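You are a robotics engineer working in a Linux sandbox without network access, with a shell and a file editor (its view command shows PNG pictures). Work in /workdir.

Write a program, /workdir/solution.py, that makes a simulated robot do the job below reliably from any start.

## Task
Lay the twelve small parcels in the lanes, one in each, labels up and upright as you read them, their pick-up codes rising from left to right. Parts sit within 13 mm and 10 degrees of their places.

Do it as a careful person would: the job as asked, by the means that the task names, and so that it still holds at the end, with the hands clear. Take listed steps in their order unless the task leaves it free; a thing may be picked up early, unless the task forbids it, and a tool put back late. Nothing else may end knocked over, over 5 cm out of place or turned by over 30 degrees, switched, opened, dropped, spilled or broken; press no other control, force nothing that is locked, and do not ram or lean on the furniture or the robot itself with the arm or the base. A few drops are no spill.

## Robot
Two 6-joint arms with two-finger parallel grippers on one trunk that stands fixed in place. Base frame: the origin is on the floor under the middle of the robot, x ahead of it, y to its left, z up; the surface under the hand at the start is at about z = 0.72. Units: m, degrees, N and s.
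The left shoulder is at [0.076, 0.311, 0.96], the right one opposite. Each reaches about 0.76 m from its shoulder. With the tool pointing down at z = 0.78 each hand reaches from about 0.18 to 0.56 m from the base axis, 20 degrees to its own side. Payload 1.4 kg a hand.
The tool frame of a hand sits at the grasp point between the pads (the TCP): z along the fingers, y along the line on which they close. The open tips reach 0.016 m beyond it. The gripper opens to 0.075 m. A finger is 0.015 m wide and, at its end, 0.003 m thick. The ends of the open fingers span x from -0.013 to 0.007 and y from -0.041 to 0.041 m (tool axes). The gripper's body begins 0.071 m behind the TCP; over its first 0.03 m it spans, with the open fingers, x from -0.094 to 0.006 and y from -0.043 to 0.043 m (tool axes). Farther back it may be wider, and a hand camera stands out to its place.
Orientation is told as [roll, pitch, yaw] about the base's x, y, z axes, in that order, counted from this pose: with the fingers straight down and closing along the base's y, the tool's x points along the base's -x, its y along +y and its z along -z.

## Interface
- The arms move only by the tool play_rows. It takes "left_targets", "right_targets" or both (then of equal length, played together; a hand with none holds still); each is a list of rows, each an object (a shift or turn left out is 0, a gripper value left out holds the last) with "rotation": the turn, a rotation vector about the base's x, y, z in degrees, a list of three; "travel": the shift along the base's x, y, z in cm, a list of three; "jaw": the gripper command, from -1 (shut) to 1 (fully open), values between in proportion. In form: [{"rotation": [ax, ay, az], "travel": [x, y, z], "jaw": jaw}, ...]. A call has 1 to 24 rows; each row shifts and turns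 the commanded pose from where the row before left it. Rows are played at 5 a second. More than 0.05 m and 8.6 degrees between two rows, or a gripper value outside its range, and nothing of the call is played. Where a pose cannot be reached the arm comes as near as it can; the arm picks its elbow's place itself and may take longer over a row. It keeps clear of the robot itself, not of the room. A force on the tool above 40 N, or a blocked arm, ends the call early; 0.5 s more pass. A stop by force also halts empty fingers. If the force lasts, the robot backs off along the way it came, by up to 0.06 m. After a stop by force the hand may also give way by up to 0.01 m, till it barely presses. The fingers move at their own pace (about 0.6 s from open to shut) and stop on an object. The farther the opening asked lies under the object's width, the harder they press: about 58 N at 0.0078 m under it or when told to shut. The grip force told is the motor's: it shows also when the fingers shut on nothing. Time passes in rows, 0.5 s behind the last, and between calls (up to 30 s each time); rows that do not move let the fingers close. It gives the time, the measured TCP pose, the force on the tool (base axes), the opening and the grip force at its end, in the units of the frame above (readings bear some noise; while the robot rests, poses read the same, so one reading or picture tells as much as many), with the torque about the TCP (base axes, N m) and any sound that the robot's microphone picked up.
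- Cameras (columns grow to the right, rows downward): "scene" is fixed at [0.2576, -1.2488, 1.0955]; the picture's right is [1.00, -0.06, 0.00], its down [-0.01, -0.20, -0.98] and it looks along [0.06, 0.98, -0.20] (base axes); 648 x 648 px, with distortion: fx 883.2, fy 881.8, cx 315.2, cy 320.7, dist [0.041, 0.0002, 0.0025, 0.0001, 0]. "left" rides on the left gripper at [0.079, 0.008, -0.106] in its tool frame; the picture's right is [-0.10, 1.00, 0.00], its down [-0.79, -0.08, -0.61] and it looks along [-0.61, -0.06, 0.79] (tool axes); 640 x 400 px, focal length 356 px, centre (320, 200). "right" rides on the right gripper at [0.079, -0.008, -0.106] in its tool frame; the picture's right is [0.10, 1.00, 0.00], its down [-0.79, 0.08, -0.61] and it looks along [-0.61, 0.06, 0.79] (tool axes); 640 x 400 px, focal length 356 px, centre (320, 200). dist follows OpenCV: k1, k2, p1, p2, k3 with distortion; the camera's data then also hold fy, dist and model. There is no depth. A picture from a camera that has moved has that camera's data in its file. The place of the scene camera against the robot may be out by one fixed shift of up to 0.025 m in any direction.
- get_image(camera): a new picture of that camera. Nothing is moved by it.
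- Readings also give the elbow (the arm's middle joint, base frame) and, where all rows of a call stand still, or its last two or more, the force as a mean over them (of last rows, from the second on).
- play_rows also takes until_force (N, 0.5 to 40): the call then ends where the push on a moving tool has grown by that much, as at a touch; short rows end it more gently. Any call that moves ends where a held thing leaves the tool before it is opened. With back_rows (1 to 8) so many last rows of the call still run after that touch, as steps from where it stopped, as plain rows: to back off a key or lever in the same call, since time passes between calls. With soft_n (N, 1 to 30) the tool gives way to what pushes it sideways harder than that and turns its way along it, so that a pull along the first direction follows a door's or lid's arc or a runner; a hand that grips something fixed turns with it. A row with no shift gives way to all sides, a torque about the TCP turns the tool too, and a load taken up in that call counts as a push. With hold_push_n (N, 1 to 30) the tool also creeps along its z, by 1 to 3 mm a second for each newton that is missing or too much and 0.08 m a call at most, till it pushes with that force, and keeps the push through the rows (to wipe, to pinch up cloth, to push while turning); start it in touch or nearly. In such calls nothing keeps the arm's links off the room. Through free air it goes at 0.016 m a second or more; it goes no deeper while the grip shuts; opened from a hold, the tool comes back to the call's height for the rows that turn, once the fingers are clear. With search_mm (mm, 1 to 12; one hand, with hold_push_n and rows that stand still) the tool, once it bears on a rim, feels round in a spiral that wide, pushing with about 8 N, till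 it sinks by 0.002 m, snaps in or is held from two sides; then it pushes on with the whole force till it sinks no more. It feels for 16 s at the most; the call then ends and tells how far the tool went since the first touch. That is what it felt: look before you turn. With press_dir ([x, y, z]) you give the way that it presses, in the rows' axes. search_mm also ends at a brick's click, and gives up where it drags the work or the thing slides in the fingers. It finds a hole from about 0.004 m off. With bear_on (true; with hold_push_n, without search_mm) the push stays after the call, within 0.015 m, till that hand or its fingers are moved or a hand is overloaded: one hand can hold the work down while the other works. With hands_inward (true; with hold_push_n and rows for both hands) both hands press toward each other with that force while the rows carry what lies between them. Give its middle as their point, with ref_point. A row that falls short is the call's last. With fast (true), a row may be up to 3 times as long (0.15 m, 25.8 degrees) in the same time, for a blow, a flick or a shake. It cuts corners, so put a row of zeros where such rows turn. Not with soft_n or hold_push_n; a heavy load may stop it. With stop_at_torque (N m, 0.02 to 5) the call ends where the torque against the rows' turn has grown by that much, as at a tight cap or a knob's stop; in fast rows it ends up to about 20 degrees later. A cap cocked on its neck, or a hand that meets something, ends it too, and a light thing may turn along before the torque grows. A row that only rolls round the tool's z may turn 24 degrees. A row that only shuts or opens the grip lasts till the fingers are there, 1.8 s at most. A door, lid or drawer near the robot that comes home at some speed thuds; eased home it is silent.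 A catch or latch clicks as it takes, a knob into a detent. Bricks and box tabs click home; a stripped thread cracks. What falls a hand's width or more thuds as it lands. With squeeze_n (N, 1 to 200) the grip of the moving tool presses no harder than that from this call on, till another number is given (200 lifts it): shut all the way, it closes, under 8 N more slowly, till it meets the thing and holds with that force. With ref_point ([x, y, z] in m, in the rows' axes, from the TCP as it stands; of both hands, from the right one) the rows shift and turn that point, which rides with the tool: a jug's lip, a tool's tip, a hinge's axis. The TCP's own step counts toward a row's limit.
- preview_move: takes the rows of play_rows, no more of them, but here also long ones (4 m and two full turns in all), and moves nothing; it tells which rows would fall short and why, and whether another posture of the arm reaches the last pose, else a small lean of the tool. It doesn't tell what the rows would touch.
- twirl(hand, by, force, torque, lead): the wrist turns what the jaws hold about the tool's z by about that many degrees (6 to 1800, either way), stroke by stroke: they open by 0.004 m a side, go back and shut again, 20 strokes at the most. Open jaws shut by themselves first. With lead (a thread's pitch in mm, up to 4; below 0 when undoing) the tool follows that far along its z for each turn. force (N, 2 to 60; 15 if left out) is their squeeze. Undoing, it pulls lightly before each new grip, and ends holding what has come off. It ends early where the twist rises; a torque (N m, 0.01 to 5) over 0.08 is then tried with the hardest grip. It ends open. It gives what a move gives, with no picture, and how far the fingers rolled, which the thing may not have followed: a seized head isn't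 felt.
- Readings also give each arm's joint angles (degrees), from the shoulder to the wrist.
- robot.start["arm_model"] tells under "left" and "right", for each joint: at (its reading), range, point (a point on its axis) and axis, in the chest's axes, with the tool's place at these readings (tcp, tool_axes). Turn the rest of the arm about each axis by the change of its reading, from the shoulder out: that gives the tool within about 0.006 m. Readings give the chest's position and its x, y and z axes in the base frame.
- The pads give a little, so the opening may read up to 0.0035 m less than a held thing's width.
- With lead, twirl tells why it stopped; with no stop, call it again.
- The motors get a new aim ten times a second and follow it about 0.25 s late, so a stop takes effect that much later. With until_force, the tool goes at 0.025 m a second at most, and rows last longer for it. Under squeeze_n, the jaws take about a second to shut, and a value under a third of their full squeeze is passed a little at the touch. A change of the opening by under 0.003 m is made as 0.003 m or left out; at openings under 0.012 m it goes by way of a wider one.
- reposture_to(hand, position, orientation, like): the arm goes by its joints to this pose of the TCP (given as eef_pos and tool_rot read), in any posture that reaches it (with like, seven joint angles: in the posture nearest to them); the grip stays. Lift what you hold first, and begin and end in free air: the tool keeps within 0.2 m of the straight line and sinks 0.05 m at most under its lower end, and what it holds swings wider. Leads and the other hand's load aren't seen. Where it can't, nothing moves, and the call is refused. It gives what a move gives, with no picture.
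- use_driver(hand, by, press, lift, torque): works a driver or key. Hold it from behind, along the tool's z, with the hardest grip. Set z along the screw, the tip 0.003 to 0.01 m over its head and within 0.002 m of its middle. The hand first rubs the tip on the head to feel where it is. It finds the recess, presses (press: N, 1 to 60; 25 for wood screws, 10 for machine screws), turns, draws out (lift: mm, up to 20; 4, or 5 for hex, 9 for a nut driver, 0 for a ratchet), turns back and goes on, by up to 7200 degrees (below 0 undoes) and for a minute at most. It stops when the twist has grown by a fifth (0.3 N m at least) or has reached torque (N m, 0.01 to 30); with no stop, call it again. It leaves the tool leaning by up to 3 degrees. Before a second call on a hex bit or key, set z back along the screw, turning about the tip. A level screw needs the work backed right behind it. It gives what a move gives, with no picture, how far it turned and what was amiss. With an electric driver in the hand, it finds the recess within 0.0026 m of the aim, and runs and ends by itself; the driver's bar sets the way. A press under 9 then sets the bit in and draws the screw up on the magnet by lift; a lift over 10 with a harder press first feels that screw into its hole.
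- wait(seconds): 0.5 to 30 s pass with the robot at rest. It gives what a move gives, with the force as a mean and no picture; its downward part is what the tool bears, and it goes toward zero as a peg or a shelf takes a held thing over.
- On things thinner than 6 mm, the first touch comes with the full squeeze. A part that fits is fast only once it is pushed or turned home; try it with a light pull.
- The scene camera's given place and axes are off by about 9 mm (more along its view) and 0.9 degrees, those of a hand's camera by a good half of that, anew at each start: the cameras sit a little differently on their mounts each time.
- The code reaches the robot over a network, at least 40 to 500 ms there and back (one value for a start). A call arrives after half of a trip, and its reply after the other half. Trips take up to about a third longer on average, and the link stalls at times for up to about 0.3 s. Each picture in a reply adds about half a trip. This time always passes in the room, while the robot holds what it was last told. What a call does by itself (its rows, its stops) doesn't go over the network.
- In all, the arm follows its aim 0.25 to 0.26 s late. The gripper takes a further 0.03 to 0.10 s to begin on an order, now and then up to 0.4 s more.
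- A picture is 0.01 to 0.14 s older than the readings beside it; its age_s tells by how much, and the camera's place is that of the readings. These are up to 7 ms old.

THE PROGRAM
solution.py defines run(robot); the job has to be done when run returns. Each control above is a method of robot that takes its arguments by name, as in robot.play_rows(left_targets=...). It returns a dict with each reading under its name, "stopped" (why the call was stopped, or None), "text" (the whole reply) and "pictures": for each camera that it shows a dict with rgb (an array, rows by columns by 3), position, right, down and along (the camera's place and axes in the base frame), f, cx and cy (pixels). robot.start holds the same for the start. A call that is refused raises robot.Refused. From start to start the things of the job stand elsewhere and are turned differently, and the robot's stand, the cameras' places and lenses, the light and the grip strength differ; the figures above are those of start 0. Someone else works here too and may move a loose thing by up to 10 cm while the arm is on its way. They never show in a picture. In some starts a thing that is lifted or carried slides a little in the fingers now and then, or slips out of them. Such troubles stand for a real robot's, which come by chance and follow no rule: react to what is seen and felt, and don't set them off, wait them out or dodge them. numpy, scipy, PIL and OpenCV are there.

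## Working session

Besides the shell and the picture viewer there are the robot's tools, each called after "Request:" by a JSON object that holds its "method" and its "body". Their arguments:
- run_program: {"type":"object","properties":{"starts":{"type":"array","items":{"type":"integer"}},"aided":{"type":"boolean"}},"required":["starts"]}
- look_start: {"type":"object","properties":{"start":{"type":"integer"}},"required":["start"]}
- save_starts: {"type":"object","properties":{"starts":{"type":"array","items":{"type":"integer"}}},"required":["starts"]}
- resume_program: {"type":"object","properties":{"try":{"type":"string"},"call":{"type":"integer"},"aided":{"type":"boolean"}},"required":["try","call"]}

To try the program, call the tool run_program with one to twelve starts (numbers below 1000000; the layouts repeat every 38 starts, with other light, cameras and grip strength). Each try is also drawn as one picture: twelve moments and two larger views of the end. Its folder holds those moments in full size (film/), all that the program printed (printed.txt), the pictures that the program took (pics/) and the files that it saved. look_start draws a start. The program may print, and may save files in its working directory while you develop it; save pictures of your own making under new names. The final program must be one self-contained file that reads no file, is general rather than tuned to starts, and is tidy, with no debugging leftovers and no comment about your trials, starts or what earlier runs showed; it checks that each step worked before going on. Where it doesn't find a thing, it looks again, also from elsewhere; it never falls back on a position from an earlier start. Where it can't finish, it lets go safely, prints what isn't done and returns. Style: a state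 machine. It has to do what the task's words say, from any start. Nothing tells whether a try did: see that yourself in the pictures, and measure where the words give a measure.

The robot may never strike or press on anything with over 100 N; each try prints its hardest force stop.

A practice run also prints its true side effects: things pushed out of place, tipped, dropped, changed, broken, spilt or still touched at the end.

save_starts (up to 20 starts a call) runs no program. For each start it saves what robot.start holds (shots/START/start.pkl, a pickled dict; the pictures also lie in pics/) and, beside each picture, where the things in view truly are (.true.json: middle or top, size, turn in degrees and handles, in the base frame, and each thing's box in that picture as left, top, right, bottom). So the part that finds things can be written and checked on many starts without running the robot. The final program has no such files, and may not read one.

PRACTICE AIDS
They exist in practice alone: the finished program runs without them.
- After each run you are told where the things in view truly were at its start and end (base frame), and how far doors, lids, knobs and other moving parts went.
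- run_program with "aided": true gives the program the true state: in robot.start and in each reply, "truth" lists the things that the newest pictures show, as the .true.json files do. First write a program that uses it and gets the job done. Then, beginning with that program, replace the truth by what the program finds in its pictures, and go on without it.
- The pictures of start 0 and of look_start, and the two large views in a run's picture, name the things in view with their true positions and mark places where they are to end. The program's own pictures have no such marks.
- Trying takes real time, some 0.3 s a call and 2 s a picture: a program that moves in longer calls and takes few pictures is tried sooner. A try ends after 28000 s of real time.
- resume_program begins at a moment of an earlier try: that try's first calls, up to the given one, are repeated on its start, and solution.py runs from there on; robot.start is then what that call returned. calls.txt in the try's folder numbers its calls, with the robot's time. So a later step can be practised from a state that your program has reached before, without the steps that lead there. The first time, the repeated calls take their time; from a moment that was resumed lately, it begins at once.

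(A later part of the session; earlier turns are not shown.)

```bash
cd /workdir && sed -n 1080,1600p solution.py
```

```text
def block(xs, ys, zs):
    low, high = np.array([xs, ys, zs]).T
    return shift(*(low + high) / 2), high - low


def outside(box, points):
    """The distance of points from a box (pose, size), below zero inside it."""
    beyond = abs(apply(inverse(box[0]), points)) - box[1] / 2
    return np.linalg.norm(np.maximum(beyond, 0), axis=-1) + np.minimum(beyond.max(axis=-1), 0)


def hand_balls(gap):
    fingers = [[x, side * (gap / 2 + thickness), z, 0.0] for z, thickness, reach in FINGER_LEVELS
               for x in np.linspace(-0.007, reach, 3) for side in (1, -1)]
    return np.r_[fingers, BODY_BALLS]


class Space:
    """The arms' obstacles: the furniture and some parcels; and the grasps (hand, pose) that failed."""

    def __init__(self, calibration, parcels, failures=()):
        self.calibration, self.parcels, self.failures = calibration, parcels, failures
        stand, stand_size = block((-0.3, 0.170), (-0.46, 0.46), (0.0, 0.870))
        side_wall, side_wall_size = block((-1.0, 1.0), (0.68, 1.0), (0.0, 2.0))
        self.boxes = [(parcel.pose, parcel.size) for parcel in parcels] + [
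            (calibration.base @ stand, stand_size), (calibration.base @ side_wall, side_wall_size),
            block((WALL, 1.0), (-2.0, 2.0), (-1.0, 2.0)),
            block((TABLE_FRONT, WALL), (-TABLE_END, TABLE_END), (-0.1, 0.0)),
            block((-0.082, RACK_BACK), (-RACK_END, RACK_END), (0.0, DIVIDER_TOP)),
            block((0.065, RACK_BACK), (-RACK_END, RACK_END), (0.0, 0.027))]

    def without(self, *parcels):
        return Space(self.calibration, [parcel for parcel in self.parcels if parcel not in parcels],
                     self.failures)

    def troubles(self, parcel):
        """How often a grasp or a release has failed where a parcel lies."""
        return sum(parcel.covers(pose[:3, 3], 0.02) for _, pose in self.failures)

    def setbacks(self, hand, poses):
        """For each pose, how often a grasp much like it has failed."""
        count = np.zeros(len(poses))
        for failed in (pose for own, pose in self.failures if own == hand):
            off = inverse(failed) @ poses
            count += (np.linalg.norm(off[:, :3, 3], axis=1) < 0.012) & (np.trace(off, 0, 1, 2) > 3.95)
        return count

    def room(self, hand, poses, gap, load=()):
        """For each pose, the degrees left to a joint's limit and the metres left to an obstacle."""
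        joints = self.calibration.joints(hand, poses)
        turning, clearance = joint_room(joints), np.full(len(poses), -1.0)
        near, roll = poses[turning > 0], np.radians(joints[turning > 0, 5])
        balls = np.r_[hand_balls(gap), np.reshape(load, (-1, 4))]
        ahead, above, radius = WRIST_MOTOR
        motor = WRIST_IN_HAND + np.c_[ahead * np.cos(roll), -ahead * np.sin(roll), above + 0 * roll]
        middles = np.concatenate([apply(near, balls[:, :3]), apply(near, motor[:, None])], axis=1)
        least = np.ones(len(near))
        for box in self.boxes:
            close = outside(box, near[:, :3, 3]) < (0.13 if box[1].max() < 0.2 else 1.0)
            gaps = outside(box, middles[close]) - np.r_[balls[:, 3], radius]
            least[close] = np.minimum(least[close], gaps.min(axis=1))
        clearance[turning > 0] = least
        return turning, clearance

    def arcs(self, hand, start, end):
        """Ways from pose to pose: straight, as the joints would go, and both with a rise."""
        first, last = self.calibration.joints(hand, np.array([start, end]))
        shares = np.linspace(0, 1, 21)[:, None]
        swung = np.array([self.calibration.hand_pose(hand, q) for q in first + shares * (last - first)])
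        straight = swung.copy()
        straight[:, :3, 3] = start[:3, 3] + shares * (end - start)[:3, 3]
        for rise, way in itertools.product((0.0, 0.04, 0.09), (straight, swung)):
            yield np.array([shift(z=rise * math.sin(math.pi * share) ** 0.5) @ pose
                            for share, pose in zip(shares[:-1, 0], way)] + [end])

    def way(self, hand, start, end, gap, load=()):
        """The first of the arcs that keeps well clear, or else the clearest."""
        ways = []
        for way in self.arcs(hand, start, end):
            clearance = self.room(hand, way, gap, load)[1]
            if clearance.min() >= min(0.015, clearance[0] - 0.002, clearance[-1] - 0.002) > 0:
                return way
            ways.append((clearance[1:-1].min(), way))
        return max(ways, key=lambda entry: entry[0])[1]

    def viewpoint(self, hand, target, yaw=0.0, pitch=0.0, roll=0.0, distance=0.21):
        """A pose near the one asked for from which the hand's camera sees a point, or None."""
        poses, costs = [], []
        for swing, lean, ray, farther in itertools.product(
                (0, -25, 25, -50, 50), range(-42, 19, 6), (21, 28, 35), (0.0, 0.04, 0.08)):
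            attitude = turn("z", yaw + swing) @ turn("y", pitch + lean) @ turn("x", roll)
            poses.append(shift(*target) @ attitude @ turn("y", -ray) @ shift(z=distance + farther)
                         @ turn("y", ray) @ shift(*-CAMERA_MOUNT[hand][:3, 3]))
            costs.append(abs(swing) + abs(lean) + 2 * (ray - 21) + 200 * farther)
        poses = np.array(poses)
        turning, clearance = self.room(hand, poses, WIDEST)
        costs = np.array(costs) + 0.5 * np.maximum(45 - self.calibration.joints(hand, poses)[:, 2], 0)
        fits = (turning > 4) & (clearance > 0.015) & (poses[:, 2, 3] > CARRY_HEIGHT - 0.015)
        return poses[fits][np.argmin(costs[fits])] if fits.any() else None

    def vantage(self, hand, near, target, gap):
        """A pose a little before or behind the one given that has a point well within the picture."""
        ahead = levelled(near)[:3, 0]
        poses = np.array([shift(*ahead * step) @ near
                          for step in sorted(np.arange(-0.06, 0.061, 0.01), key=abs)])
        sights = [apply(inverse(pose @ self.calibration.mount(hand)), target) for pose in poses]
        in_view = np.array([-0.32 < down / along < 0.12 for _, down, along in sights])
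        turning, clearance = self.room(hand, poses, gap)
        return poses[np.argmax(in_view & (turning > 2) & (clearance > 0.004))]


# ----------------------------------------------------------------------------
# Moving the arms and looking
# ----------------------------------------------------------------------------

SQUEEZE, TOUCH, CLASP = 25.0, 20.0, 5.0   # newtons
BRISK, SLOW = 0.035, 0.010    # metres a row
ROW_TURN, ROWS_A_CALL = 7.5, 24
HELD_BACK = 0.012             # a hand that stays this far from its aim has met something
EASING = (0.45, 0.15)         # of a last row, left for two shorter ones


class Stopped(Exception):
    """A move ended early."""


class Arms:
    """Both arms, steered by true poses in the table frame."""

    def __init__(self, robot):
        self.robot, self.reading, self.calibration = robot, robot.start, Calibration()
        self.bias = {hand: np.zeros(3) for hand in SIDE}
        self.bias = {hand: self.drift(hand, robot.start["pictures"][hand]) for hand in SIDE}

    def told(self, hand):
        """The hand's pose as read, in the base frame."""
        roll, pitch, yaw = self.reading[hand + "_tool_rot"]
        return (shift(*self.reading[hand + "_eef_pos"] + self.bias[hand])
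                @ turn("z", yaw) @ turn("y", pitch) @ turn("x", roll))

    def drift(self, hand, picture):
        """How far a picture's camera is from where the last reading has it."""
        return picture["position"] - apply(self.told(hand), CAMERA_MOUNT[hand][:3, 3])

    def joints(self, hand):
        return joints_for(inverse(SHOULDER[hand]) @ self.told(hand))

    def pose(self, hand):
        return self.calibration.hand_pose(hand, self.joints(hand))

    def gap(self, hand):
        return self.reading[hand + "_finger_gap"]

    def rows(self, hand, legs, stride):
        """Rows of even length along each leg, a list of poses, from where the hand is."""
        rows, last, joints = [], self.told(hand), [self.joints(hand)]
        for leg in legs:
            joints = np.r_[joints[-1:], self.calibration.joints(hand, np.array(leg))]
            aims = [last] + [SHOULDER[hand] @ forward(q) for q in joints[1:]]
            steps = np.array([between(*pair) for pair in itertools.pairwise(aims)])
            lengths = 1e-6 + np.max([np.linalg.norm(steps[:, :3], axis=1) / stride,
                                     np.linalg.norm(steps[:, 3:], axis=1) / ROW_TURN,
                                     abs(np.diff(joints, axis=0)).max(axis=1) / ROW_TURN], axis=0)
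            marks = np.r_[0, lengths.cumsum()]
            count = math.ceil(marks[-1])
            ticks = np.r_[1:count, count - np.array(EASING if leg is legs[-1] else ()), count]
            for mark in ticks / count * marks[-1]:
                index = np.searchsorted(marks, mark) - 1
                aim = moved(aims[index], steps[index] * (mark - marks[index]) / lengths[index])
                step, last = between(last, aim), aim
                rows.append({"travel": (100 * step[:3]).tolist(), "rotation": step[3:].tolist()})
        return rows

    def play(self, rows, **options):
        """Plays {hand: rows}, the shorter list held at its end."""
        count = max(map(len, rows.values()))
        rows = {hand: own + [{}] * (count - len(own)) for hand, own in rows.items()}
        size = math.ceil(count / math.ceil(count / ROWS_A_CALL))
        for first in range(0, count, size):
            targets = {hand + "_targets": own[first:first + size] for hand, own in rows.items()}
            self.reading = self.robot.play_rows(**targets, **options)
            if self.reading["stopped"]:
                raise Stopped(self.reading["stopped"])

    def move(self, hand, *legs, stride=BRISK, gap=None, **options):
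        rows = self.rows(hand, legs, stride)
        if gap is not None:
            rows[0]["jaw"] = jaw_for(gap)
        self.play({hand: rows}, **options)
        if apart(self.pose(hand), legs[-1][-1])[0] > 0.03:
            raise Stopped(f"the {hand} hand fell short")

    def settle(self, hand, pose, within, **options):
        """Makes up for the arm's friction till it rests this near a pose, along the hand's axes.

        It gives up before it would press hard on something that holds the hand back.
        """
        pressed = np.zeros(3)
        for _ in range(4):
            off = relative(pose, self.pose(hand))
            if (abs(off[:3]) < within).all() and np.linalg.norm(off[3:]) < 1.2:
                return
            if pressed.any() and np.linalg.norm(pressed + off[:3]) > 0.008:
                return
            pressed += off[:3]
            self.move(hand, [pose], stride=SLOW, **options)

    def feel_way(self, hand, pose, within):
        """Goes gently to a pose, or until it touches; returns how far from it the hand stays."""
        with contextlib.suppress(Stopped):
            self.move(hand, line(self.pose(hand), pose), stride=SLOW, until_force=TOUCH)
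            if apart(self.pose(hand), pose)[0] < HELD_BACK:
                self.settle(hand, pose, within, until_force=TOUCH)
        return apart(self.pose(hand), pose)[0]

    def carry_between(self, middle, path):
        """Presses both hands toward a point between them, takes it along a path, and parts them."""
        to_base = inverse(self.calibration.base)[:3, :3]
        rows, steps = [{}] * 6, np.diff(path, axis=0)
        length = np.linalg.norm(steps, axis=1).sum()
        for step in steps:
            count = math.ceil(np.linalg.norm(step) / length * 15)
            rows += [{"travel": (100 * to_base @ step / count).tolist()}] * count
        self.play({hand: rows for hand in SIDE}, hands_inward=True, hold_push_n=CLASP,
                  ref_point=(to_base @ (middle - self.pose("right")[:3, 3])).tolist())
        self.play({hand: [{"travel": [0, 0.5 * side, 0]}] * 7 for hand, side in SIDE.items()})

    def set_gap(self, hand, gap):
        self.play({hand: [{"jaw": jaw_for(gap)}]}, squeeze_n=SQUEEZE)

    def look(self, hand):
        """A picture from the hand's camera, taken once the arm has stopped swaying."""
        for _ in range(3):
            picture = self.robot.get_image(camera=hand)["pictures"][hand]
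            if np.linalg.norm(self.drift(hand, picture)) < 0.0013:
                break
            self.reading = self.robot.wait(seconds=0.5)
        view = View(hand, picture, self.gap(hand))
        view.place(self.calibration)
        view.hide_gripper(self.calibration.mount(hand), 6)
        return view


def jaw_for(gap):
    return float(np.clip(2 * gap / WIDEST - 1, -1, 1))


def line(start, end):
    return [moved(start, share * between(start, end)) for share in np.linspace(0, 1, 7)[1:]]


def raised(poses, height=CARRY_HEIGHT):
    poses = poses.copy()
    poses[..., 2, 3] = np.maximum(poses[..., 2, 3], height)
    return poses


def is_low(pose):
    return pose[2, 3] < CARRY_HEIGHT - 0.02


# ----------------------------------------------------------------------------
# Planning: which grip, and by way of which resting places
#
# A seat is the pose on the floor under a lying parcel's middle. A wrist cannot
# make a half turn and neither arm reaches all lanes, so some parcels are set
# down on the way and taken anew.
# ----------------------------------------------------------------------------

LEAST_PLAY = 0.0035    # between a parcel and each open finger
LEAST_GRASP = 0.030    # height over the seat that keeps the fingertips above the dividers
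LEANING_GRASP = 0.027  # the same where the higher finger has to get down the parcel's side
GRIP_OFFSET = 0.025
EASY_MOVE, EASY_DETOUR = 2.0, 2.7   # costs below which nothing better is sought
DEAD_END = 20.0        # the cost of a seat from which no way to the lane is known
MAILER_AIM = -0.003    # in a lane: its flaps pass over the front lip but not over the back rail
CLASP_PLAY = 0.011     # between a parcel's ends and the hands that are to clasp it
CLASP_LIFT = 0.05
CLASP_ROOM = (0.2, 0.3, 0.04)   # what the hands and the parcel take up over the rack
CROWDED = 0.012        # parcels nearer than this hamper each other
TROUBLED, HOPELESS = 2, 7   # failures after which room is made round a parcel, or it is left
STAND_OFF = 0.08       # from where a hand looks at a parcel held out to it


@dataclass(frozen=True)
class Grip:
    hand: str
    facing: int     # the hand's turn on the parcel
    offset: float   # from the parcel's middle along the hand's x
    pitch: int
    roll: int = 0   # a sideways lean, where the hand cannot stand square

    def over_seat(self, parcel):
        height = LEANING_GRASP if self.roll else max(LEAST_GRASP, parcel.size[2] - 0.009)
        return (turn("z", self.facing) @ shift(self.offset, 0, height)
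                @ turn("x", self.roll) @ turn("y", self.pitch))

    def opening(self, parcel):
        return parcel.size[1] + 2 * LEAST_PLAY + 0.0005 * abs(self.roll)

    def ordinary(self):
        return replace(self, offset=min(max(self.offset, -GRIP_OFFSET), GRIP_OFFSET), roll=0)


GRIPS = [Grip(hand, facing, offset, pitch) for facing in (0, 180) for hand in SIDE
         for offset in (0.0, -GRIP_OFFSET, GRIP_OFFSET)
         for pitch in (22, 12, 0, -10, -18, -26, -34, -42)]
TABLE_SEATS = np.array([shift(x, y) @ turn("z", angle) for x in np.arange(-0.245, -0.14, 0.02)
                        for y in np.arange(-0.48, 0.49, 0.024) for angle in range(0, 180, 15)])
OUTLINE = np.array([[x, y, 0.5] for x in np.linspace(-0.5, 0.5, 7) for y in (-0.5, 0, 0.5)])
SKIN = np.concatenate([OUTLINE * [1, 1, z] for z in (-1, 0, 1)])


def lane_seat(parcel, lane):
    return shift(0.0 if parcel.carton else MAILER_AIM, lane_y(lane), LANE_FLOOR)


def grip_costs(space, parcel, seats, grips=GRIPS):
    """What each grip (columns) costs at each seat (rows); infinite where it cannot be had."""
    costs = np.full((len(seats), len(grips)), np.inf)
    for column, grip in enumerate(grips):
        poses = seats @ grip.over_seat(parcel)
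        turning, clearance = space.room(grip.hand, poses, grip.opening(parcel))
        setbacks = space.setbacks(grip.hand, poses)
        turning = np.minimum(turning, joint_room(space.calibration.joints(grip.hand, raised(poses))))
        cost = (0.5 + abs(grip.pitch + 5) / 300 + abs(grip.roll) / 30 + 5 * abs(grip.offset)
                + 1.5 * setbacks + 0.04 * np.maximum(12 - turning, 0)
                + 50 * np.maximum(0.006 - clearance, 0) + 300 * np.maximum(-clearance, 0))
        costs[:, column] = np.where((turning > 2.5) & (clearance > -0.004), cost, np.inf)
    return costs


def seat_clearance(parcel, seats, others):
    """How far the parcel would lie from the nearest other one at each seat."""
    outline = apply(seats, OUTLINE * [*parcel.size[:2], 0.03])
    return np.min([np.ones(len(seats))] + [outside((other.pose, other.size), outline).min(axis=1)
                                           for other in others], axis=0)


def close_together(one, other):
    return min(outside((a.pose, a.size), apply(b.pose, SKIN * b.size)).min()
               for a, b in ((one, other), (other, one))) < CROWDED


def in_lane(space, parcel, lane):
    """The other parcels that keep one out of a lane."""
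    return [other for other in space.without(parcel).parcels
            if seat_clearance(parcel, lane_seat(parcel, lane)[None], [other])[0] < 0.004]


def resting_seats(space, parcel):
    """The free seats on the table and in the lanes, both ways round, and the grips' costs there."""
    outline = apply(TABLE_SEATS, OUTLINE * parcel.size)
    before_rack = (on_table(outline, 0.007) & (outline[..., 0] < RACK_FRONT - 0.008)).all(axis=1)
    seats = np.r_[TABLE_SEATS[before_rack], [lane_seat(parcel, lane) for lane in range(LANES)]]
    clearance = seat_clearance(parcel, seats, space.parcels)
    seats, clearance = seats[clearance > 0.010], clearance[clearance > 0.010]
    costs = grip_costs(space, parcel, seats)
    costs += (10 * np.maximum(0.03 - clearance, 0) + 0.3 * (seats[:, 2, 3] > 0))[:, None]
    return np.r_[seats, seats @ turn("z", 180)], np.r_[costs, np.roll(costs, len(GRIPS) // 2, axis=1)]


def routes(space, parcel, lane, direct=True, rests=True):
    """For each grip: the cost of bringing a parcel so held to its lane, and where to lay it next.

    With `direct` that may be the lane, if it is free; with `rests` a seat on the way.
    """
    goal, blockers = lane_seat(parcel, lane), in_lane(space, parcel, lane)
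    final = grip_costs(space.without(parcel, *blockers), parcel, goal[None])[0]
    costs = final + (0 if direct and not blockers else np.inf)
    nexts = np.tile(goal, (len(GRIPS), 1, 1))
    if rests:
        seats, at_rest = resting_seats(space.without(parcel), parcel)
        detour = 0.2 * sum(np.linalg.norm((seats - end)[:, :2, 3], axis=1)
                           for end in (parcel.pose, goal))
        onward = final
        for _ in range(3):
            by_seat = at_rest + (np.minimum((at_rest + onward).min(axis=1), DEAD_END) + detour)[:, None]
            onward = np.minimum(final, by_seat.min(axis=0, initial=np.inf))
        better = by_seat.min(axis=0, initial=np.inf) < costs
        if better.any():
            costs[better] = by_seat.min(axis=0)[better]
            nexts[better] = seats[by_seat.argmin(axis=0)[better]]
    return costs, nexts


def meeting(space, parcel, giving, taking):
    """The poses of two hands that hold a parcel between them so as to turn it, or None."""
    middles = np.array([shift(x, y, z) for z in np.arange(0.11, 0.27, 0.02)
                        for x in np.arange(-0.26, -0.02, 0.02) for y in np.arange(-0.18, 0.09, 0.03)])
    poses, ease, roll = [], np.full(len(middles), 8.0), 45 if parcel.on_side else 90
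    for grip, shape in ((giving, parcel), (taking, parcel.turned())):
        poses.append(middles @ turn("x", -roll * SIDE[grip.hand]) @ shift(z=-shape.size[2] / 2)
                     @ turn("z", grip.facing) @ grip.over_seat(shape))
        for back in (0.0, STAND_OFF):
            turning, clearance = space.room(grip.hand, poses[-1] @ shift(z=back), WIDEST)
            ease = np.minimum(ease, np.where(clearance > 0.03, turning, -1))
    best = np.argmax(np.where(ease > 3, ease - 50 * middles[:, 2, 3] - 10 * middles[:, 0, 3], -99))
    return (poses[0][best], poses[1][best]) if ease[best] > 3 else None


def turnover(space, parcel, givings):
    """The first of these grips from which the other hand can take a parcel and then lay it down.

    Returns that grip, the other hand's and the poses of both, or None.
    """
    space = space.without(parcel)
    at_rest = resting_seats(space, parcel.turned())[1].min(axis=0, initial=np.inf)
    for giving, pitch in itertools.product(givings, (-18, -26, -34)):
        taking = Grip(other_hand(giving.hand), 0, -GRIP_OFFSET, pitch)
        if at_rest[GRIPS.index(taking)] < np.inf and (poses := meeting(space, parcel, giving, taking)):
            return giving, taking, poses
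    return None


def clasp(space, parcel):
    """For a parcel lying crosswise: both shut hands' poses at its ends and a free seat, or None."""
    space = space.without(parcel)
    middle = parcel.pose @ shift(z=0.006) @ turn("z", 90 if parcel.pose[1, 0] < 0 else -90)
    for x in (-0.005, -0.16, -0.2):
        seat = shift(x, parcel.pose[1, 3]) @ turn("z", heading(parcel.pose))
        seat[2, 3] = floor_under(seat)
        carried, poses = shift(*(seat - parcel.seat)[:3, 3]), {}
        for hand, side in SIDE.items():
            ends = np.array([middle @ shift(y=side * (parcel.size[0] / 2 + CLASP_PLAY))
                             @ turn("z", side * yaw) @ turn("x", -side * 12) @ turn("y", pitch)
                             @ shift(z=-FINGERTIP[2]) for yaw in (0, 8) for pitch in (-41, -44)])
            turning, clearance = np.minimum(space.room(hand, ends, 0.0),
                                            space.room(hand, carried @ ends, 0.0))
            fits = (turning > 2.5) & (clearance > 0.002)
            if fits.any():
                poses[hand] = ends[np.argmax(fits)]
        if len(poses) == 2 and seat_clearance(parcel, seat[None], space.parcels) > 0.015:
            return poses, seat
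    return None


def pick_costs(space, parcel, grips=GRIPS):
    return grip_costs(space.without(parcel), parcel, parcel.seat[None], grips)[0]


def can_grip(space, parcel):
    return pick_costs(space, parcel).min() < np.inf


def needs_clasp(space, parcel):
    """Whether, with no other one about, a parcel is too far back for any grip but can be clasped."""
    bare = Space(space.calibration, [])
    return parcel.pose[0, 3] > 0 and not can_grip(bare, parcel) and clasp(bare, parcel) is not None


def clearing_move(space, parcels, stranded, lane_of):
    """A move that takes a parcel out of the room needed for clasping a stranded one, or None."""
    for far in stranded:
        room = Parcel(shift(0.03, far.pose[1, 3], 0.02), np.array(CLASP_ROOM), carton=False)
        kept_free = Space(space.calibration, space.parcels + [room], space.failures)
        for parcel in sorted(parcels, key=lambda parcel: apart(parcel.pose, far.pose)[0]):
            if parcel is not far and close_together(parcel, room):
                onward, seats = routes(kept_free, parcel, lane_of(parcel), direct=False)
                costs = pick_costs(space, parcel) + onward
                if costs.min() < np.inf:
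                    return parcel, GRIPS[costs.argmin()], seats[costs.argmin()]
    return None


def awkward_move(space, group, lane_of):
    """A move to a resting seat with a leaning hand or a grip near the parcel's end, or None."""
    grips = [replace(grip, offset=grip.offset * outward, roll=roll)
             for outward in (1.0, 1.6) for roll in (-16, -10, 0, 10, 16) for grip in GRIPS]
    ordinary = [GRIPS.index(grip.ordinary()) for grip in grips]
    for parcel in group:
        onward, seats = routes(space, parcel, lane_of(parcel), direct=False)
        costs = pick_costs(space, parcel, grips) + onward[ordinary]
        if costs.min() < np.inf:
            return parcel, grips[costs.argmin()], seats[ordinary[costs.argmin()]]
    return None


def turning_move(space, picks, group):
    """The easiest move that turns one of some parcels over, or None."""
    for parcel in sorted(group, key=lambda parcel: picks[parcel].min()):
        usable = [GRIPS[index] for index in np.argsort(picks[parcel]) if picks[parcel][index] < np.inf]
        steepest = 0 if parcel.on_side else -18
        givings = [grip for grip in usable if grip.offset > 0 and grip.pitch >= steepest]
        if givings and (plan := turnover(space, parcel, givings)):
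            return parcel, plan[0], None
    return None


def next_move(space, parcels, waiting, lane_of):
    """The move that best serves the waiting parcels: parcel, grip and seat, or None.

    The seat is None for a parcel that is to be turned over.
    """
    picks = {parcel: pick_costs(space, parcel) for parcel in parcels}
    movable = [parcel for parcel in parcels if picks[parcel].min() < np.inf]

    def cheapest(group, direct=True, rests=True, worst=np.inf):
        moves = []
        for parcel in group:
            costs, seats = routes(space, parcel, lane_of(parcel), direct and parcel.face_up, rests)
            best = np.argmin(picks[parcel] + costs)
            moves.append((picks[parcel][best] + costs[best], parcel, GRIPS[best], seats[best]))
            if rests and moves[-1][0] < EASY_DETOUR:
                break
        moves = [move for move in moves if move[0] < worst]
        return min(moves, key=lambda move: move[0])[1:] if moves else None

    def bars(parcel, stuck):
        return close_together(parcel, stuck) or (apart(parcel.pose, stuck.pose)[0] < 0.2
                                                 and can_grip(space.without(parcel), stuck))

    ready = [parcel for parcel in waiting if parcel in movable]
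    unturned = [parcel for parcel in ready if not parcel.face_up]
    perched = [parcel for parcel in ready if not parcel.flat]
    blockers = {parcel: in_lane(space, parcel, lane_of(parcel)) for parcel in ready if parcel.face_up}
    free = [parcel for parcel in blockers if not blockers[parcel]]
    in_the_way = [parcel for parcel in movable if any(parcel in own for own in blockers.values())]
    troubled = [parcel for parcel in waiting if space.troubles(parcel) >= TROUBLED]
```

```bash
cd /workdir && sed -n 1600,2151p solution.py | head -c 29000
```

```text
    troubled = [parcel for parcel in waiting if space.troubles(parcel) >= TROUBLED]
    hampering = [parcel for parcel in movable if space.troubles(parcel) < TROUBLED
                 and any(close_together(parcel, other) for other in troubled)]
    stuck = [parcel for parcel in waiting if parcel not in ready]
    barring = [parcel for parcel in movable if any(bars(parcel, other) for other in stuck)]
    return (cheapest(hampering, direct=False)
            or turning_move(space, picks, unturned)
            or cheapest(perched)
            or cheapest(free, rests=False, worst=EASY_MOVE)
            or cheapest(free, worst=DEAD_END)
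            or cheapest(in_the_way, direct=False)
            or cheapest(barring + unturned, direct=False)
            or awkward_move(space, stuck, lane_of))


# ----------------------------------------------------------------------------
# The job, as a state machine
# ----------------------------------------------------------------------------

# Survey stations of the left hand, mirrored for the right one: the point looked at (x, y),
# the hand's yaw, pitch and roll, and the camera's distance.
STATIONS = [(-0.14, 0.45, -40, 12, 0, 0.28), (-0.09, 0.38, -20, 0, 0, 0.28),
            (0.06, 0.38, 0, 12, 0, 0.28), (-0.10, 0.38, 55, 0, 0, 0.30),
            (-0.18, 0.32, 40, 12, 0, 0.28), (-0.25, 0.32, 0, 12, 0, 0.31),
            (-0.15, 0.32, -20, 18, 0, 0.31), (-0.02, 0.30, 0, -25, 0, 0.28),
            (-0.10, 0.22, 0, 5, -22, 0.32), (-0.21, 0.23, 40, 18, 0, 0.31),
            (-0.23, 0.19, 0, 12, 0, 0.31), (0.04, 0.13, 0, 0, 0, 0.28),
            (0.00, 0.08, -40, 18, 0, 0.31), (-0.10, 0.08, -65, -5, 0, 0.29)]
LOW_LABELS, HIGH_LABELS = 0.041, 0.072   # on the floor, and on another parcel
LEANING_LABELS = [(0.052, 28), (0.032, 28), (0.042, 45)]   # heights and tilts, the likeliest first
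NEAR, FAR = 0.21, 0.28   # a camera's distance from a label, and from a whole parcel
# Closer looks of the left hand, mirrored for the right one: its yaw and roll, and the distance.
FROM_THE_FRONT = [(-25, 0, FAR), (25, 0, NEAR)]
FROM_BEHIND = [(90, 18, NEAR), (-90, -18, NEAR), (-150, 0, NEAR)]
PEERING_GAP = 0.013    # fingers this close hide little of a picture
PAD_GIVE = 0.001
BOX_FITS = 0.45        # the share of a box's sides, and of its ends, that has to be seen
HOVER = 0.070          # of the grasp point over a seat, with the fingertips above any parcel
FOR_GRASP = (0.0035, 0.0013, 0.0025)   # how near the hand has to be, along its axes
FOR_RELEASE = (0.0020, 0.0015, 0.0025)


class State(enum.Enum):
    ORIENT = enum.auto()
    SURVEY = enum.auto()
    CHOOSE = enum.auto()
    LIFT_OUT = enum.auto()
    INSPECT = enum.auto()
    PICK_UP = enum.auto()
    HAND_OVER = enum.auto()
    ROUTE = enum.auto()
    SET_DOWN = enum.auto()
    CHECK = enum.auto()
    RECOVER = enum.auto()
    FINISH = enum.auto()


MOST_VISITS = {State.ORIENT: 3, State.SURVEY: 30, State.CHOOSE: 120, State.RECOVER: 24}


class Job:
    def __init__(self, robot):
        self.arms = Arms(robot)
        self.first_views = [View(hand, robot.start["pictures"][hand], self.arms.gap(hand))
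                            for hand in SIDE]
        self.calibrated = False
        self.parcels = []
        self.known = {}           # the parcel of each code that has been read, the latest seen last
        self.blocked = []         # what was felt in the way since the last survey
        self.failures = []        # grasps and releases (hand, pose) that went wrong
        self.overshoot = {}       # for a code, how far from its aim the parcel tends to come to lie
        self.surveyed = False     # nothing has been touched since the last survey
        self.unsettled = False    # the parcel in hand was taken from a heap
        self.parcel = self.grip = self.seat = None   # the move in hand
        self.aim = None           # the grasp or release that it has come to
        self.hold = None          # the held parcel's pose in the hand
        self.visits = collections.Counter()

    def run(self):
        state = State.ORIENT
        while state is not State.FINISH and self.visits[state] < MOST_VISITS.get(state, math.inf):
            self.visits[state] += 1
            try:
                state = getattr(self, state.name.lower())()
            except (Stopped, self.arms.robot.Refused) as reason:
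                print(f"{state.name} ended early: {reason}")
                state = State.RECOVER
        self.finish()

    # -- what is known --

    def lost(self):
        """The parcels that were read before but not in the last survey."""
        return [parcel for parcel in self.known.values() if parcel not in self.parcels]

    def space(self):
        obstacles = self.parcels + self.lost()[:LANES - len(self.parcels)] + self.blocked
        space = Space(self.arms.calibration, obstacles, self.failures)
        return space if self.hold is None else space.without(self.parcel)

    def remember(self, parcels):
        """Notes the parcels' codes; of more than twelve, those longest unseen were misread."""
        seen = {parcel.code: parcel for parcel in parcels if parcel.code is not None}
        unseen = [(code, parcel) for code, parcel in self.known.items() if code not in seen]
        self.known = dict((unseen + list(seen.items()))[-LANES:])

    def lane_of(self, parcel):
        """Its rank among the codes read so far; a middle lane while its own is unread."""
        return LANES // 2 if parcel.code is None else sum(code < parcel.code for code in self.known)

    def in_place(self, parcel):
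        if parcel.code is None or not parcel.face_up or not parcel.flat:
            return False
        distance, angle = apart(shift(0, lane_y(self.lane_of(parcel)), LANE_FLOOR), parcel.seat)
        return distance < 0.009 and angle < 6

    def in_heap(self, parcel):
        """Whether taking it may uncover a parcel or let one topple."""
        return any(close_together(parcel, other) for other in self.parcels
                   if not other.flat or self.space().troubles(other) >= TROUBLED)

    def holds(self, hand, parcel):
        shut = self.arms.reading[hand + "_gripper_force"] > SQUEEZE / 4
        return shut and -0.012 < self.arms.gap(hand) - parcel.size[1] < 0.004

    # -- moving about --

    def way(self, hand, pose):
        """The legs by which a hand goes up, if it is low, across, and down to a pose that is low."""
        here, load = self.arms.pose(hand), ()
        if self.hold is not None and hand == self.grip.hand:
            load = np.c_[apply(self.hold, CORNERS * self.parcel.size), np.zeros(len(CORNERS))]
        over = raised(pose) if is_low(pose) else pose
        across = self.space().way(hand, raised(here), over, self.arms.gap(hand), load)
        legs = [line(here, raised(here)), across] if is_low(here) else [across[1:]]
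        return legs + [line(over, pose)] if is_low(pose) else legs

    def go(self, hand, pose, gap=None):
        self.arms.move(hand, *self.way(hand, pose), gap=gap)

    def go_both(self, poses, gap):
        rows = {hand: self.arms.rows(hand, self.way(hand, pose), BRISK)
                for hand, pose in poses.items()}
        for own in rows.values():
            own[0]["jaw"] = jaw_for(gap)
        self.arms.play(rows)

    def rest_pose(self, hand):
        return self.arms.calibration.base @ shift(0.29, 0.44 * SIDE[hand], 0.95)

    def park(self, hand):
        if apart(self.arms.pose(hand), self.rest_pose(hand))[0] > 0.03:
            self.go(hand, self.rest_pose(hand))

    def withdraw(self, hand):
        """Opens a hand that is close by the other one and draws it back."""
        self.arms.set_gap(hand, 1.4 * self.arms.gap(hand))
        here = self.arms.pose(hand)
        self.arms.move(hand, line(here, here @ shift(z=STAND_OFF)), stride=2 * SLOW)

    def free(self, hand):
        """Takes a hand slowly away from whatever it is near; what it has caught it lowers first."""
        arms, here = self.arms, self.arms.pose(hand)
        if apart(here, arms.pose(other_hand(hand)))[0] < 0.1:
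            return self.withdraw(hand)
        if arms.reading[hand + "_gripper_force"] > 2 and arms.gap(hand) > PEERING_GAP:
            if not is_low(here):
                arms.feel_way(hand, shift(z=DIVIDER_TOP + LEAST_GRASP - here[2, 3]) @ here, FOR_GRASP)
                here = arms.pose(hand)
            arms.set_gap(hand, arms.gap(hand) + 2 * LEAST_PLAY)
        if is_low(here):
            arms.move(hand, line(here, raised(here)), stride=SLOW)

    # -- looking --

    def sweep(self, aside):
        """Takes both cameras through the survey stations; returns their pictures."""
        views, resting = [], {hand: self.rest_pose(hand) for hand in SIDE}
        self.go_both(resting, PEERING_GAP)
        for stations in zip(STATIONS, reversed(STATIONS)):
            poses = {}
            for (hand, side), (x, y, yaw, pitch, roll, distance) in zip(SIDE.items(), stations):
                target = x + aside / 2, side * y + aside, 0.035
                pose = self.space().viewpoint(hand, target, side * yaw, pitch, side * roll, distance)
                if pose is not None:
                    poses[hand] = pose
            if poses:
                self.go_both(poses, PEERING_GAP)
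                views += [self.arms.look(hand) for hand in poses]
        self.go_both(resting, PEERING_GAP)
        return views

    def calibrate(self, views):
        self.calibrated = self.arms.calibration.fit(views + self.first_views)
        for view in views:
            view.hide_gripper(self.arms.calibration.mount(view.hand), 6)
        return self.calibrated

    def look_at(self, hand, point, yaw, roll, distance):
        """Takes a picture of a point; returns it, or None if the hand cannot."""
        pose = self.space().viewpoint(hand, point, yaw, roll=roll, distance=distance)
        if pose is None:
            return None
        self.go(hand, pose, WIDEST)
        return self.arms.look(hand)

    def look_closer(self, point, looks):
        """More pictures of a point, by the hand on its side."""
        hand = "left" if point[1] > self.arms.calibration.base[1, 3] else "right"
        views = [self.look_at(hand, point, SIDE[hand] * yaw, SIDE[hand] * roll, distance)
                 for yaw, roll, distance in looks]
        self.park(hand)
        return [view for view in views if view is not None]

    def follow(self, view):
        """Brings the chosen parcel's pose up to date; tells whether the view shows it."""
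        parcel = self.parcel
        if not parcel.face_up:
            others = self.space().without(parcel).parcels
            mask = brown(view) if parcel.carton else wrapping(view, others)
            pose, _, shares = fit_box({view: mask}, parcel.pose, parcel.size, 0.0001)
            if shares.min() > BOX_FITS:
                parcel.pose = pose
            return shares.min() > BOX_FITS
        label = follow_label(view, parcel.code, parcel.pose @ parcel.label)
        if label is not None:
            parcel.locate(label, trust=0.5)
        return label is not None

    def sight(self):
        """Looks for the chosen parcel from where the hand is and, failing that, from elsewhere."""
        hand = self.grip.hand
        if self.follow(self.arms.look(hand)):
            return True
        view = self.look_at(hand, self.parcel.mark, heading(self.arms.pose(hand)), 0,
                            NEAR if self.parcel.face_up else FAR)
        return view is not None and self.follow(view)

    def review_hold(self):
        """Looks at the label between the fingers, as the parcel may have slid."""
        hand, parcel = self.grip.hand, self.parcel
        view, mount = self.arms.look(hand), self.arms.calibration.mount(hand)
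        view.hide_gripper(mount, 0, fingers=())
        here = view.pose @ inverse(mount)
        expected = here @ self.hold @ parcel.label
        label = held_label(view, parcel.code, expected)
        if label is not None and (apart(expected, label) > np.array([0.003, 3.5])).any():
            self.hold = squared(inverse(here) @ label @ inverse(parcel.label))

    def read_offered(self, taker):
        """The held parcel as the other hand sees it: the face toward that hand counts as its top."""
        giving, offered = self.arms.pose(self.grip.hand), self.parcel.turned()
        offered.pose = max((giving @ self.hold @ turn("x", angle) for angle in range(0, 360, 90)),
                           key=lambda pose: pose[:3, 2] @ self.arms.pose(taker)[:3, 2])
        top = offered.pose @ shift(z=offered.size[2] / 2)
        labels = spot_labels(self.arms.look(taker), top, (0.2, 0.12))
        if labels:
            _, code, label = likest(labels)
            like = self.known.get(code, offered)
            offered = replace(like, pose=label @ inverse(like.label), size=like.size.copy(), code=code)
            self.hold[[0, 2], 3] = apply(inverse(giving), offered.pose[:3, 3])[[0, 2]]
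        return offered

    # -- grasps and releases --

    def stance(self):
        """Aims at the chosen parcel; returns the pose above the grasp and the opening for it."""
        hand, parcel, grip = self.grip.hand, self.parcel, self.grip.over_seat(self.parcel)
        self.aim, gap = (hand, parcel.seat @ grip), self.grip.opening(parcel)
        spare = self.space().without(parcel).room(hand, self.aim[1][None], gap)[1][0] - 0.002
        gap += 2 * np.clip(spare, 0, 0.005 if parcel.code else 0.012)
        return parcel.seat @ shift(z=HOVER - grip[2, 3]) @ grip, gap

    def release_pose(self):
        """The hand's pose that lays the held parcel level on its seat, or as nearly as the arm can."""
        lying = shift(*-self.overshoot.get(self.parcel.code, np.zeros(2))) @ self.lying()
        tilted = np.array([lying @ turn("y", tilt) for tilt in sorted(range(-30, 31, 3), key=abs)])
        bottoms = apply(tilted, CORNERS * self.parcel.size)[..., 2].min(axis=1)
        tilted[:, 2, 3] += self.seat[2, 3] + 0.001 - bottoms
        hand, poses, calibration = self.grip.hand, tilted @ inverse(self.hold), self.arms.calibration
        turning, clearance = Space(calibration, []).room(hand, poses, self.parcel.size[1])
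        from_above = joint_room(calibration.joints(hand, raised(poses))) > 1
        return poses[np.argmax(((turning > 1) & (clearance > -0.004)) * (1 + from_above))]

    def lying(self):
        """The held parcel's pose once it is on its seat."""
        roll = 0 if self.hold[2, 2] > 0 else 180
        return self.seat @ shift(z=self.parcel.size[2] / 2) @ turn("x", roll)

    def let_go(self):
        """Opens the fingers just enough; where something keeps them from it, a little higher."""
        arms, hand, width = self.arms, self.grip.hand, self.parcel.size[1]
        for _ in range(3):
            arms.set_gap(hand, width + 2 * LEAST_PLAY)
            if arms.gap(hand) > width + LEAST_PLAY:
                return True
            arms.set_gap(hand, 0.0)
            arms.move(hand, [shift(z=0.004) @ arms.pose(hand)], stride=SLOW)
        return False

    # -- states --

    def orient(self):
        """Finds the rack roughly; the pictures also show where the open fingertips are."""
        self.arms.calibration = Calibration()
        self.arms.play({hand: [{"jaw": jaw_for(WIDEST)}] for hand in SIDE})
        for x, pitch in ((0.27, 0), (0.33, 0), (0.27, 15), (0.36, -12)):
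            self.arms.play({hand: self.arms.rows(hand, [line(
                self.arms.pose(hand), shift(x, 0.28 * side, 0.28) @ turn("y", pitch))], BRISK)
                for hand, side in SIDE.items()})
            views = [self.arms.look(hand) for hand in SIDE]
            rack = locate_rack(views)
            if rack is not None:
                self.first_views += views
                self.arms.calibration = Calibration(*rack)
                return State.SURVEY
        return State.FINISH

    def survey(self):
        """Finds all parcels; while some are missing it looks again, from other places."""
        self.parcel, self.aim, self.blocked, views, labels = None, None, [], [], []
        for attempt in range(3):
            fresh = self.sweep(0.02 * ((self.visits[State.SURVEY] + attempt) % 3 - 1))
            if not self.calibrated and not self.calibrate(fresh):
                return State.ORIENT
            views += fresh
            labels += labels_at(fresh, LOW_LABELS)
            self.parcels = find_parcels(views, labels, self.known)
            if len(self.parcels) < LANES or self.lost():
                labels += labels_at(fresh, HIGH_LABELS)
                self.parcels = find_parcels(views, labels, self.known)
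            doubtful = [parcel.mark for parcel in self.parcels if parcel.sightings < 2]
            if len(self.parcels) < LANES:
                doubtful.append(unexplained(views, self.parcels))
            plain = [parcel for parcel in self.parcels if parcel.code or parcel.carton]
            looks = FROM_THE_FRONT + (FROM_BEHIND if len(plain) < LANES or self.lost() else [])
            for point in doubtful:
                closer = self.look_closer(point, looks)
                views += closer
                labels += labels_at(closer, LOW_LABELS) + labels_at(closer, HIGH_LABELS)
                labels += labels_about(closer, point, LEANING_LABELS)
                labels += labels_about(fresh, point, LEANING_LABELS[:1])
            if doubtful:
                self.parcels = find_parcels(views, labels, self.known)
            heaped = any(parcel.code and not parcel.flat for parcel in self.parcels)
            if len(self.parcels) == LANES or heaped:
                break
        self.remember(self.parcels)
        self.surveyed = True
        return State.CHOOSE

    def choose(self):
        """Picks the next move: first for parcels that are out of reach, give trouble or are unread."""
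        self.aim, space = None, self.space()
        hopeful = [parcel for parcel in self.parcels if space.troubles(parcel) < HOPELESS]
        waiting = [parcel for parcel in hopeful if not self.in_place(parcel)]
        stranded = [parcel for parcel in waiting if needs_clasp(space, parcel)]
        for self.parcel in stranded:
            if clasp(space, self.parcel):
                return State.LIFT_OUT
        move = clearing_move(space, hopeful, stranded, self.lane_of)
        for group in ([parcel for parcel in waiting if space.troubles(parcel) >= TROUBLED],
                      [parcel for parcel in waiting if parcel.code and not parcel.flat],
                      [parcel for parcel in waiting if parcel.code is None], waiting):
            move = move or (group and next_move(space, hopeful, group, self.lane_of))
        if not move:
            return State.FINISH if self.surveyed else State.SURVEY
        self.parcel, self.grip, self.seat = move
        return State.INSPECT

    def lift_out(self):
        """Clasps a parcel that lies too near the wall for a grip, and brings it forward."""
        arms, parcel = self.arms, self.parcel
        poses, seat = clasp(self.space(), parcel)
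        self.aim, self.surveyed = ("right", poses["right"]), False
        self.go_both({hand: shift(z=CLASP_LIFT) @ pose for hand, pose in poses.items()}, 0.0)
        for hand, pose in poses.items():
            arms.settle(hand, shift(z=CLASP_LIFT) @ pose, FOR_GRASP)
            if arms.feel_way(hand, pose, FOR_GRASP) > 0.008:
                return State.RECOVER
        path = [parcel.seat, shift(z=CLASP_LIFT) @ parcel.seat, shift(z=CLASP_LIFT) @ seat, seat]
        arms.carry_between(parcel.pose[:3, 3], np.array(path)[:, :3, 3])
        return State.SURVEY

    def inspect(self):
        """Looks at the parcel from right above it, as it may have been moved.

        One that cannot be made out from there is taken if a second survey has found it again.
        """
        hand, parcel, before = self.grip.hand, self.parcel, self.parcel.pose
        misplaced = not self.in_place(parcel)
        confirmed = self.surveyed and self.space().troubles(parcel)
        self.park(other_hand(hand))
        above, gap = self.stance()
        self.go(hand, self.space().vantage(hand, above, parcel.mark, gap), gap)
        if not self.sight() and not confirmed:
            self.failures.append(self.aim)
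            return State.SURVEY
        changed = (abs(relative(before, parcel.pose)) > [0.01, 0.006, 0.006, 6, 8, 4]).any()
        return State.CHOOSE if changed or (misplaced and self.in_place(parcel)) else State.PICK_UP

    def pick_up(self):
        arms, hand, parcel = self.arms, self.grip.hand, self.parcel
        above, gap = self.stance()
        self.surveyed, self.unsettled, grasp = False, self.in_heap(parcel), self.aim[1]
        if is_low(arms.pose(hand)) or apart(arms.pose(hand), above)[0] < 0.02:
            arms.move(hand, [above], stride=2 * SLOW)
        else:
            self.go(hand, above, gap)
        arms.settle(hand, above, FOR_GRASP)
        if arms.feel_way(hand, grasp, FOR_GRASP) > 0.008:
            return State.RECOVER
        arms.set_gap(hand, 0.0)
        if parcel.code is None and arms.gap(hand) > HEIGHTS[0]:
            parcel.gauge(arms.gap(hand) + PAD_GIVE)
        if not self.holds(hand, parcel):
            return State.RECOVER
        parcel.gauge(arms.gap(hand) + PAD_GIVE)
        self.aim, self.hold = None, squared(inverse(arms.pose(hand)) @ parcel.pose)
        arms.move(hand, line(grasp, raised(shift(z=0.03) @ grasp)), stride=2 * SLOW)
        if not self.holds(hand, parcel):
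            return State.RECOVER
        return State.HAND_OVER if self.seat is None else State.SET_DOWN

    def hand_over(self):
        """Turns a parcel toward label up: the other hand takes it by another face."""
        arms, parcel, giver = self.arms, self.parcel, self.grip.hand
        plan = turnover(self.space(), parcel, [self.grip])
        if plan is None:
            return State.ROUTE
        _, taking, poses = plan
        taker = taking.hand
        self.go(giver, poses[0])
        self.go(taker, poses[1] @ shift(z=STAND_OFF), WIDEST)
        if not self.holds(giver, parcel):
            return State.RECOVER
        offered = self.read_offered(taker)
        taking = replace(taking, facing=0 if offered.pose[:3, 0] @ poses[1][:3, 0] > 0 else 180)
        back = offered.pose @ shift(z=-offered.size[2] / 2)
        given_at = relative(back @ turn("z", taking.facing), arms.pose(giver))[0]
        offset = min(taking.offset, given_at - (0.058 if parcel.on_side else 0.047))
        if offset < 0.016 - offered.size[0] / 2:
            self.park(taker)
            return State.ROUTE
        grasp = back @ replace(taking, offset=offset).over_seat(offered)
        near = grasp @ shift(z=0.045)
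        arms.move(taker, line(arms.pose(taker), near), stride=SLOW)
        arms.settle(taker, near, FOR_GRASP)
        if arms.feel_way(taker, grasp, FOR_GRASP) > 0.008:
            return State.RECOVER
        arms.set_gap(taker, 0.0)
        if not self.holds(taker, offered):
            return State.RECOVER
        offered.size[1] = arms.gap(taker) + PAD_GIVE
        self.parcels[self.parcels.index(parcel)] = self.parcel = offered
        self.grip, self.hold = taking, squared(inverse(arms.pose(taker)) @ offered.pose)
        self.remember([offered])
        self.withdraw(giver)
        self.park(giver)
        return State.ROUTE

    def route(self):
        """Finds a seat for the parcel in hand."""
        parcel, index = self.parcel, GRIPS.index(self.grip.ordinary())
        costs, seats = routes(self.space(), parcel, self.lane_of(parcel), parcel.code is not None)
        self.seat = seats[index]
        return State.SET_DOWN if costs[index] < np.inf else State.FINISH

    def set_down(self):
        arms, hand, parcel = self.arms, self.grip.hand, self.parcel
        self.aim = hand, self.release_pose()
        self.go(hand, raised(self.aim[1]))
        if not self.holds(hand, parcel):
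            return State.RECOVER
        if parcel.code is not None:
            self.review_hold()
        release = self.release_pose()
        above = shift(z=0.018) @ release
        arms.move(hand, line(arms.pose(hand), raised(release)), line(raised(release), above),
                  stride=1.5 * SLOW)
        arms.settle(hand, above, FOR_RELEASE)
        short = arms.feel_way(hand, release, FOR_GRASP)
        if short > HELD_BACK or not self.holds(hand, parcel) or not self.let_go():
            self.blocked.append(Parcel(self.lying(), parcel.size, parcel.carton))
            return State.RECOVER
        parcel.pose, self.hold, self.aim = self.lying(), None, None
        return State.CHECK

    def check(self):
        """Lifts the open hand off the parcel and sees where it has come to lie."""
        hand, parcel, here = self.grip.hand, self.parcel, self.arms.pose(self.grip.hand)
        meant_to_stay, above = self.in_place(parcel), raised(here, self.seat[2, 3] + HOVER)
        vantage = self.space().vantage(hand, above, parcel.mark, self.arms.gap(hand))
        self.arms.move(hand, line(here, above), line(above, vantage), stride=1.5 * SLOW)
        if self.blocked or (parcel.face_up and parcel.code is None) or not self.sight():
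            return State.SURVEY
        if meant_to_stay and not self.in_place(parcel):
            miss = np.clip((parcel.pose - self.seat)[:2, 3], -0.004, 0.004)
            overshoot = self.overshoot.get(parcel.code, 0) + miss
            self.overshoot[parcel.code] = np.clip(overshoot, -0.006, 0.006)
            self.failures.append((hand, here))
        return State.SURVEY if self.unsettled else State.CHOOSE

    def recover(self):
        """Frees the empty hands; a parcel that is still held is laid down elsewhere."""
        if self.aim is not None:
            self.failures.append(self.aim)
        if self.hold is not None and not self.holds(self.grip.hand, self.parcel):
            self.hold = None
        self.aim, self.surveyed = None, False
        hands = sorted(SIDE, reverse=self.visits[State.RECOVER] % 2 == 0)   # one may bar the other
        for hand in hands:
            if self.hold is None or hand != self.grip.hand:
                self.free(hand)
                self.park(hand)
        if self.hold is not None:
            return State.ROUTE
        return State.SURVEY if self.calibrated else State.ORIENT

    def finish(self):
        """Lays down what is still held, clears the hands away and tells what is left undone."""
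        if self.hold is not None:
            hand, here = self.grip.hand, self.arms.pose(self.grip.hand)
            with contextlib.suppress(Stopped, self.arms.robot.Refused):
                self.arms.feel_way(hand, shift(z=LEAST_GRASP - here[2, 3]) @ here, FOR_GRASP)
                self.let_go()
            self.parcel.pose, self.hold = self.arms.pose(hand) @ self.hold, None
        for hand in SIDE:
            with contextlib.suppress(Stopped, self.arms.robot.Refused):
                self.park(hand)
        undone = ["".join(map(str, parcel.code or "unread")) for parcel in self.parcels
                  if not self.in_place(parcel)]
        if undone:
            print("Not in place:", ", ".join(undone))
        if len(self.parcels) < LANES:
            print(f"{LANES - len(self.parcels)} of the parcels were not found.")
        elif not undone:
            print("All parcels lie in their lanes.")


def squared(hold):
    """A parcel's pose in the hand once the fingers have centred it and turned it square."""
    across = np.array([0.0, np.sign(hold[1, 1]), 0.0])
    along = hold[:3, 0] * [1, 0, 1] / math.hypot(hold[0, 0], hold[2, 0])
    pose = shift(hold[0, 3], 0, hold[2, 3])
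    pose[:3, :3] = np.c_[along, across, np.cross(along, across)]
    return pose


def run(robot):
    Job(robot).run()
```

```bash
cd /workdir && cp solution.py tmp/final_v7.py && grep -n "note(\|pickle\|open(" solution.py; awk 'length>104' solution.py | wc -l; python -m pyflakes solution.py 2>&1 | head
```

```text
0
python3.13: No module named pyflakes
```

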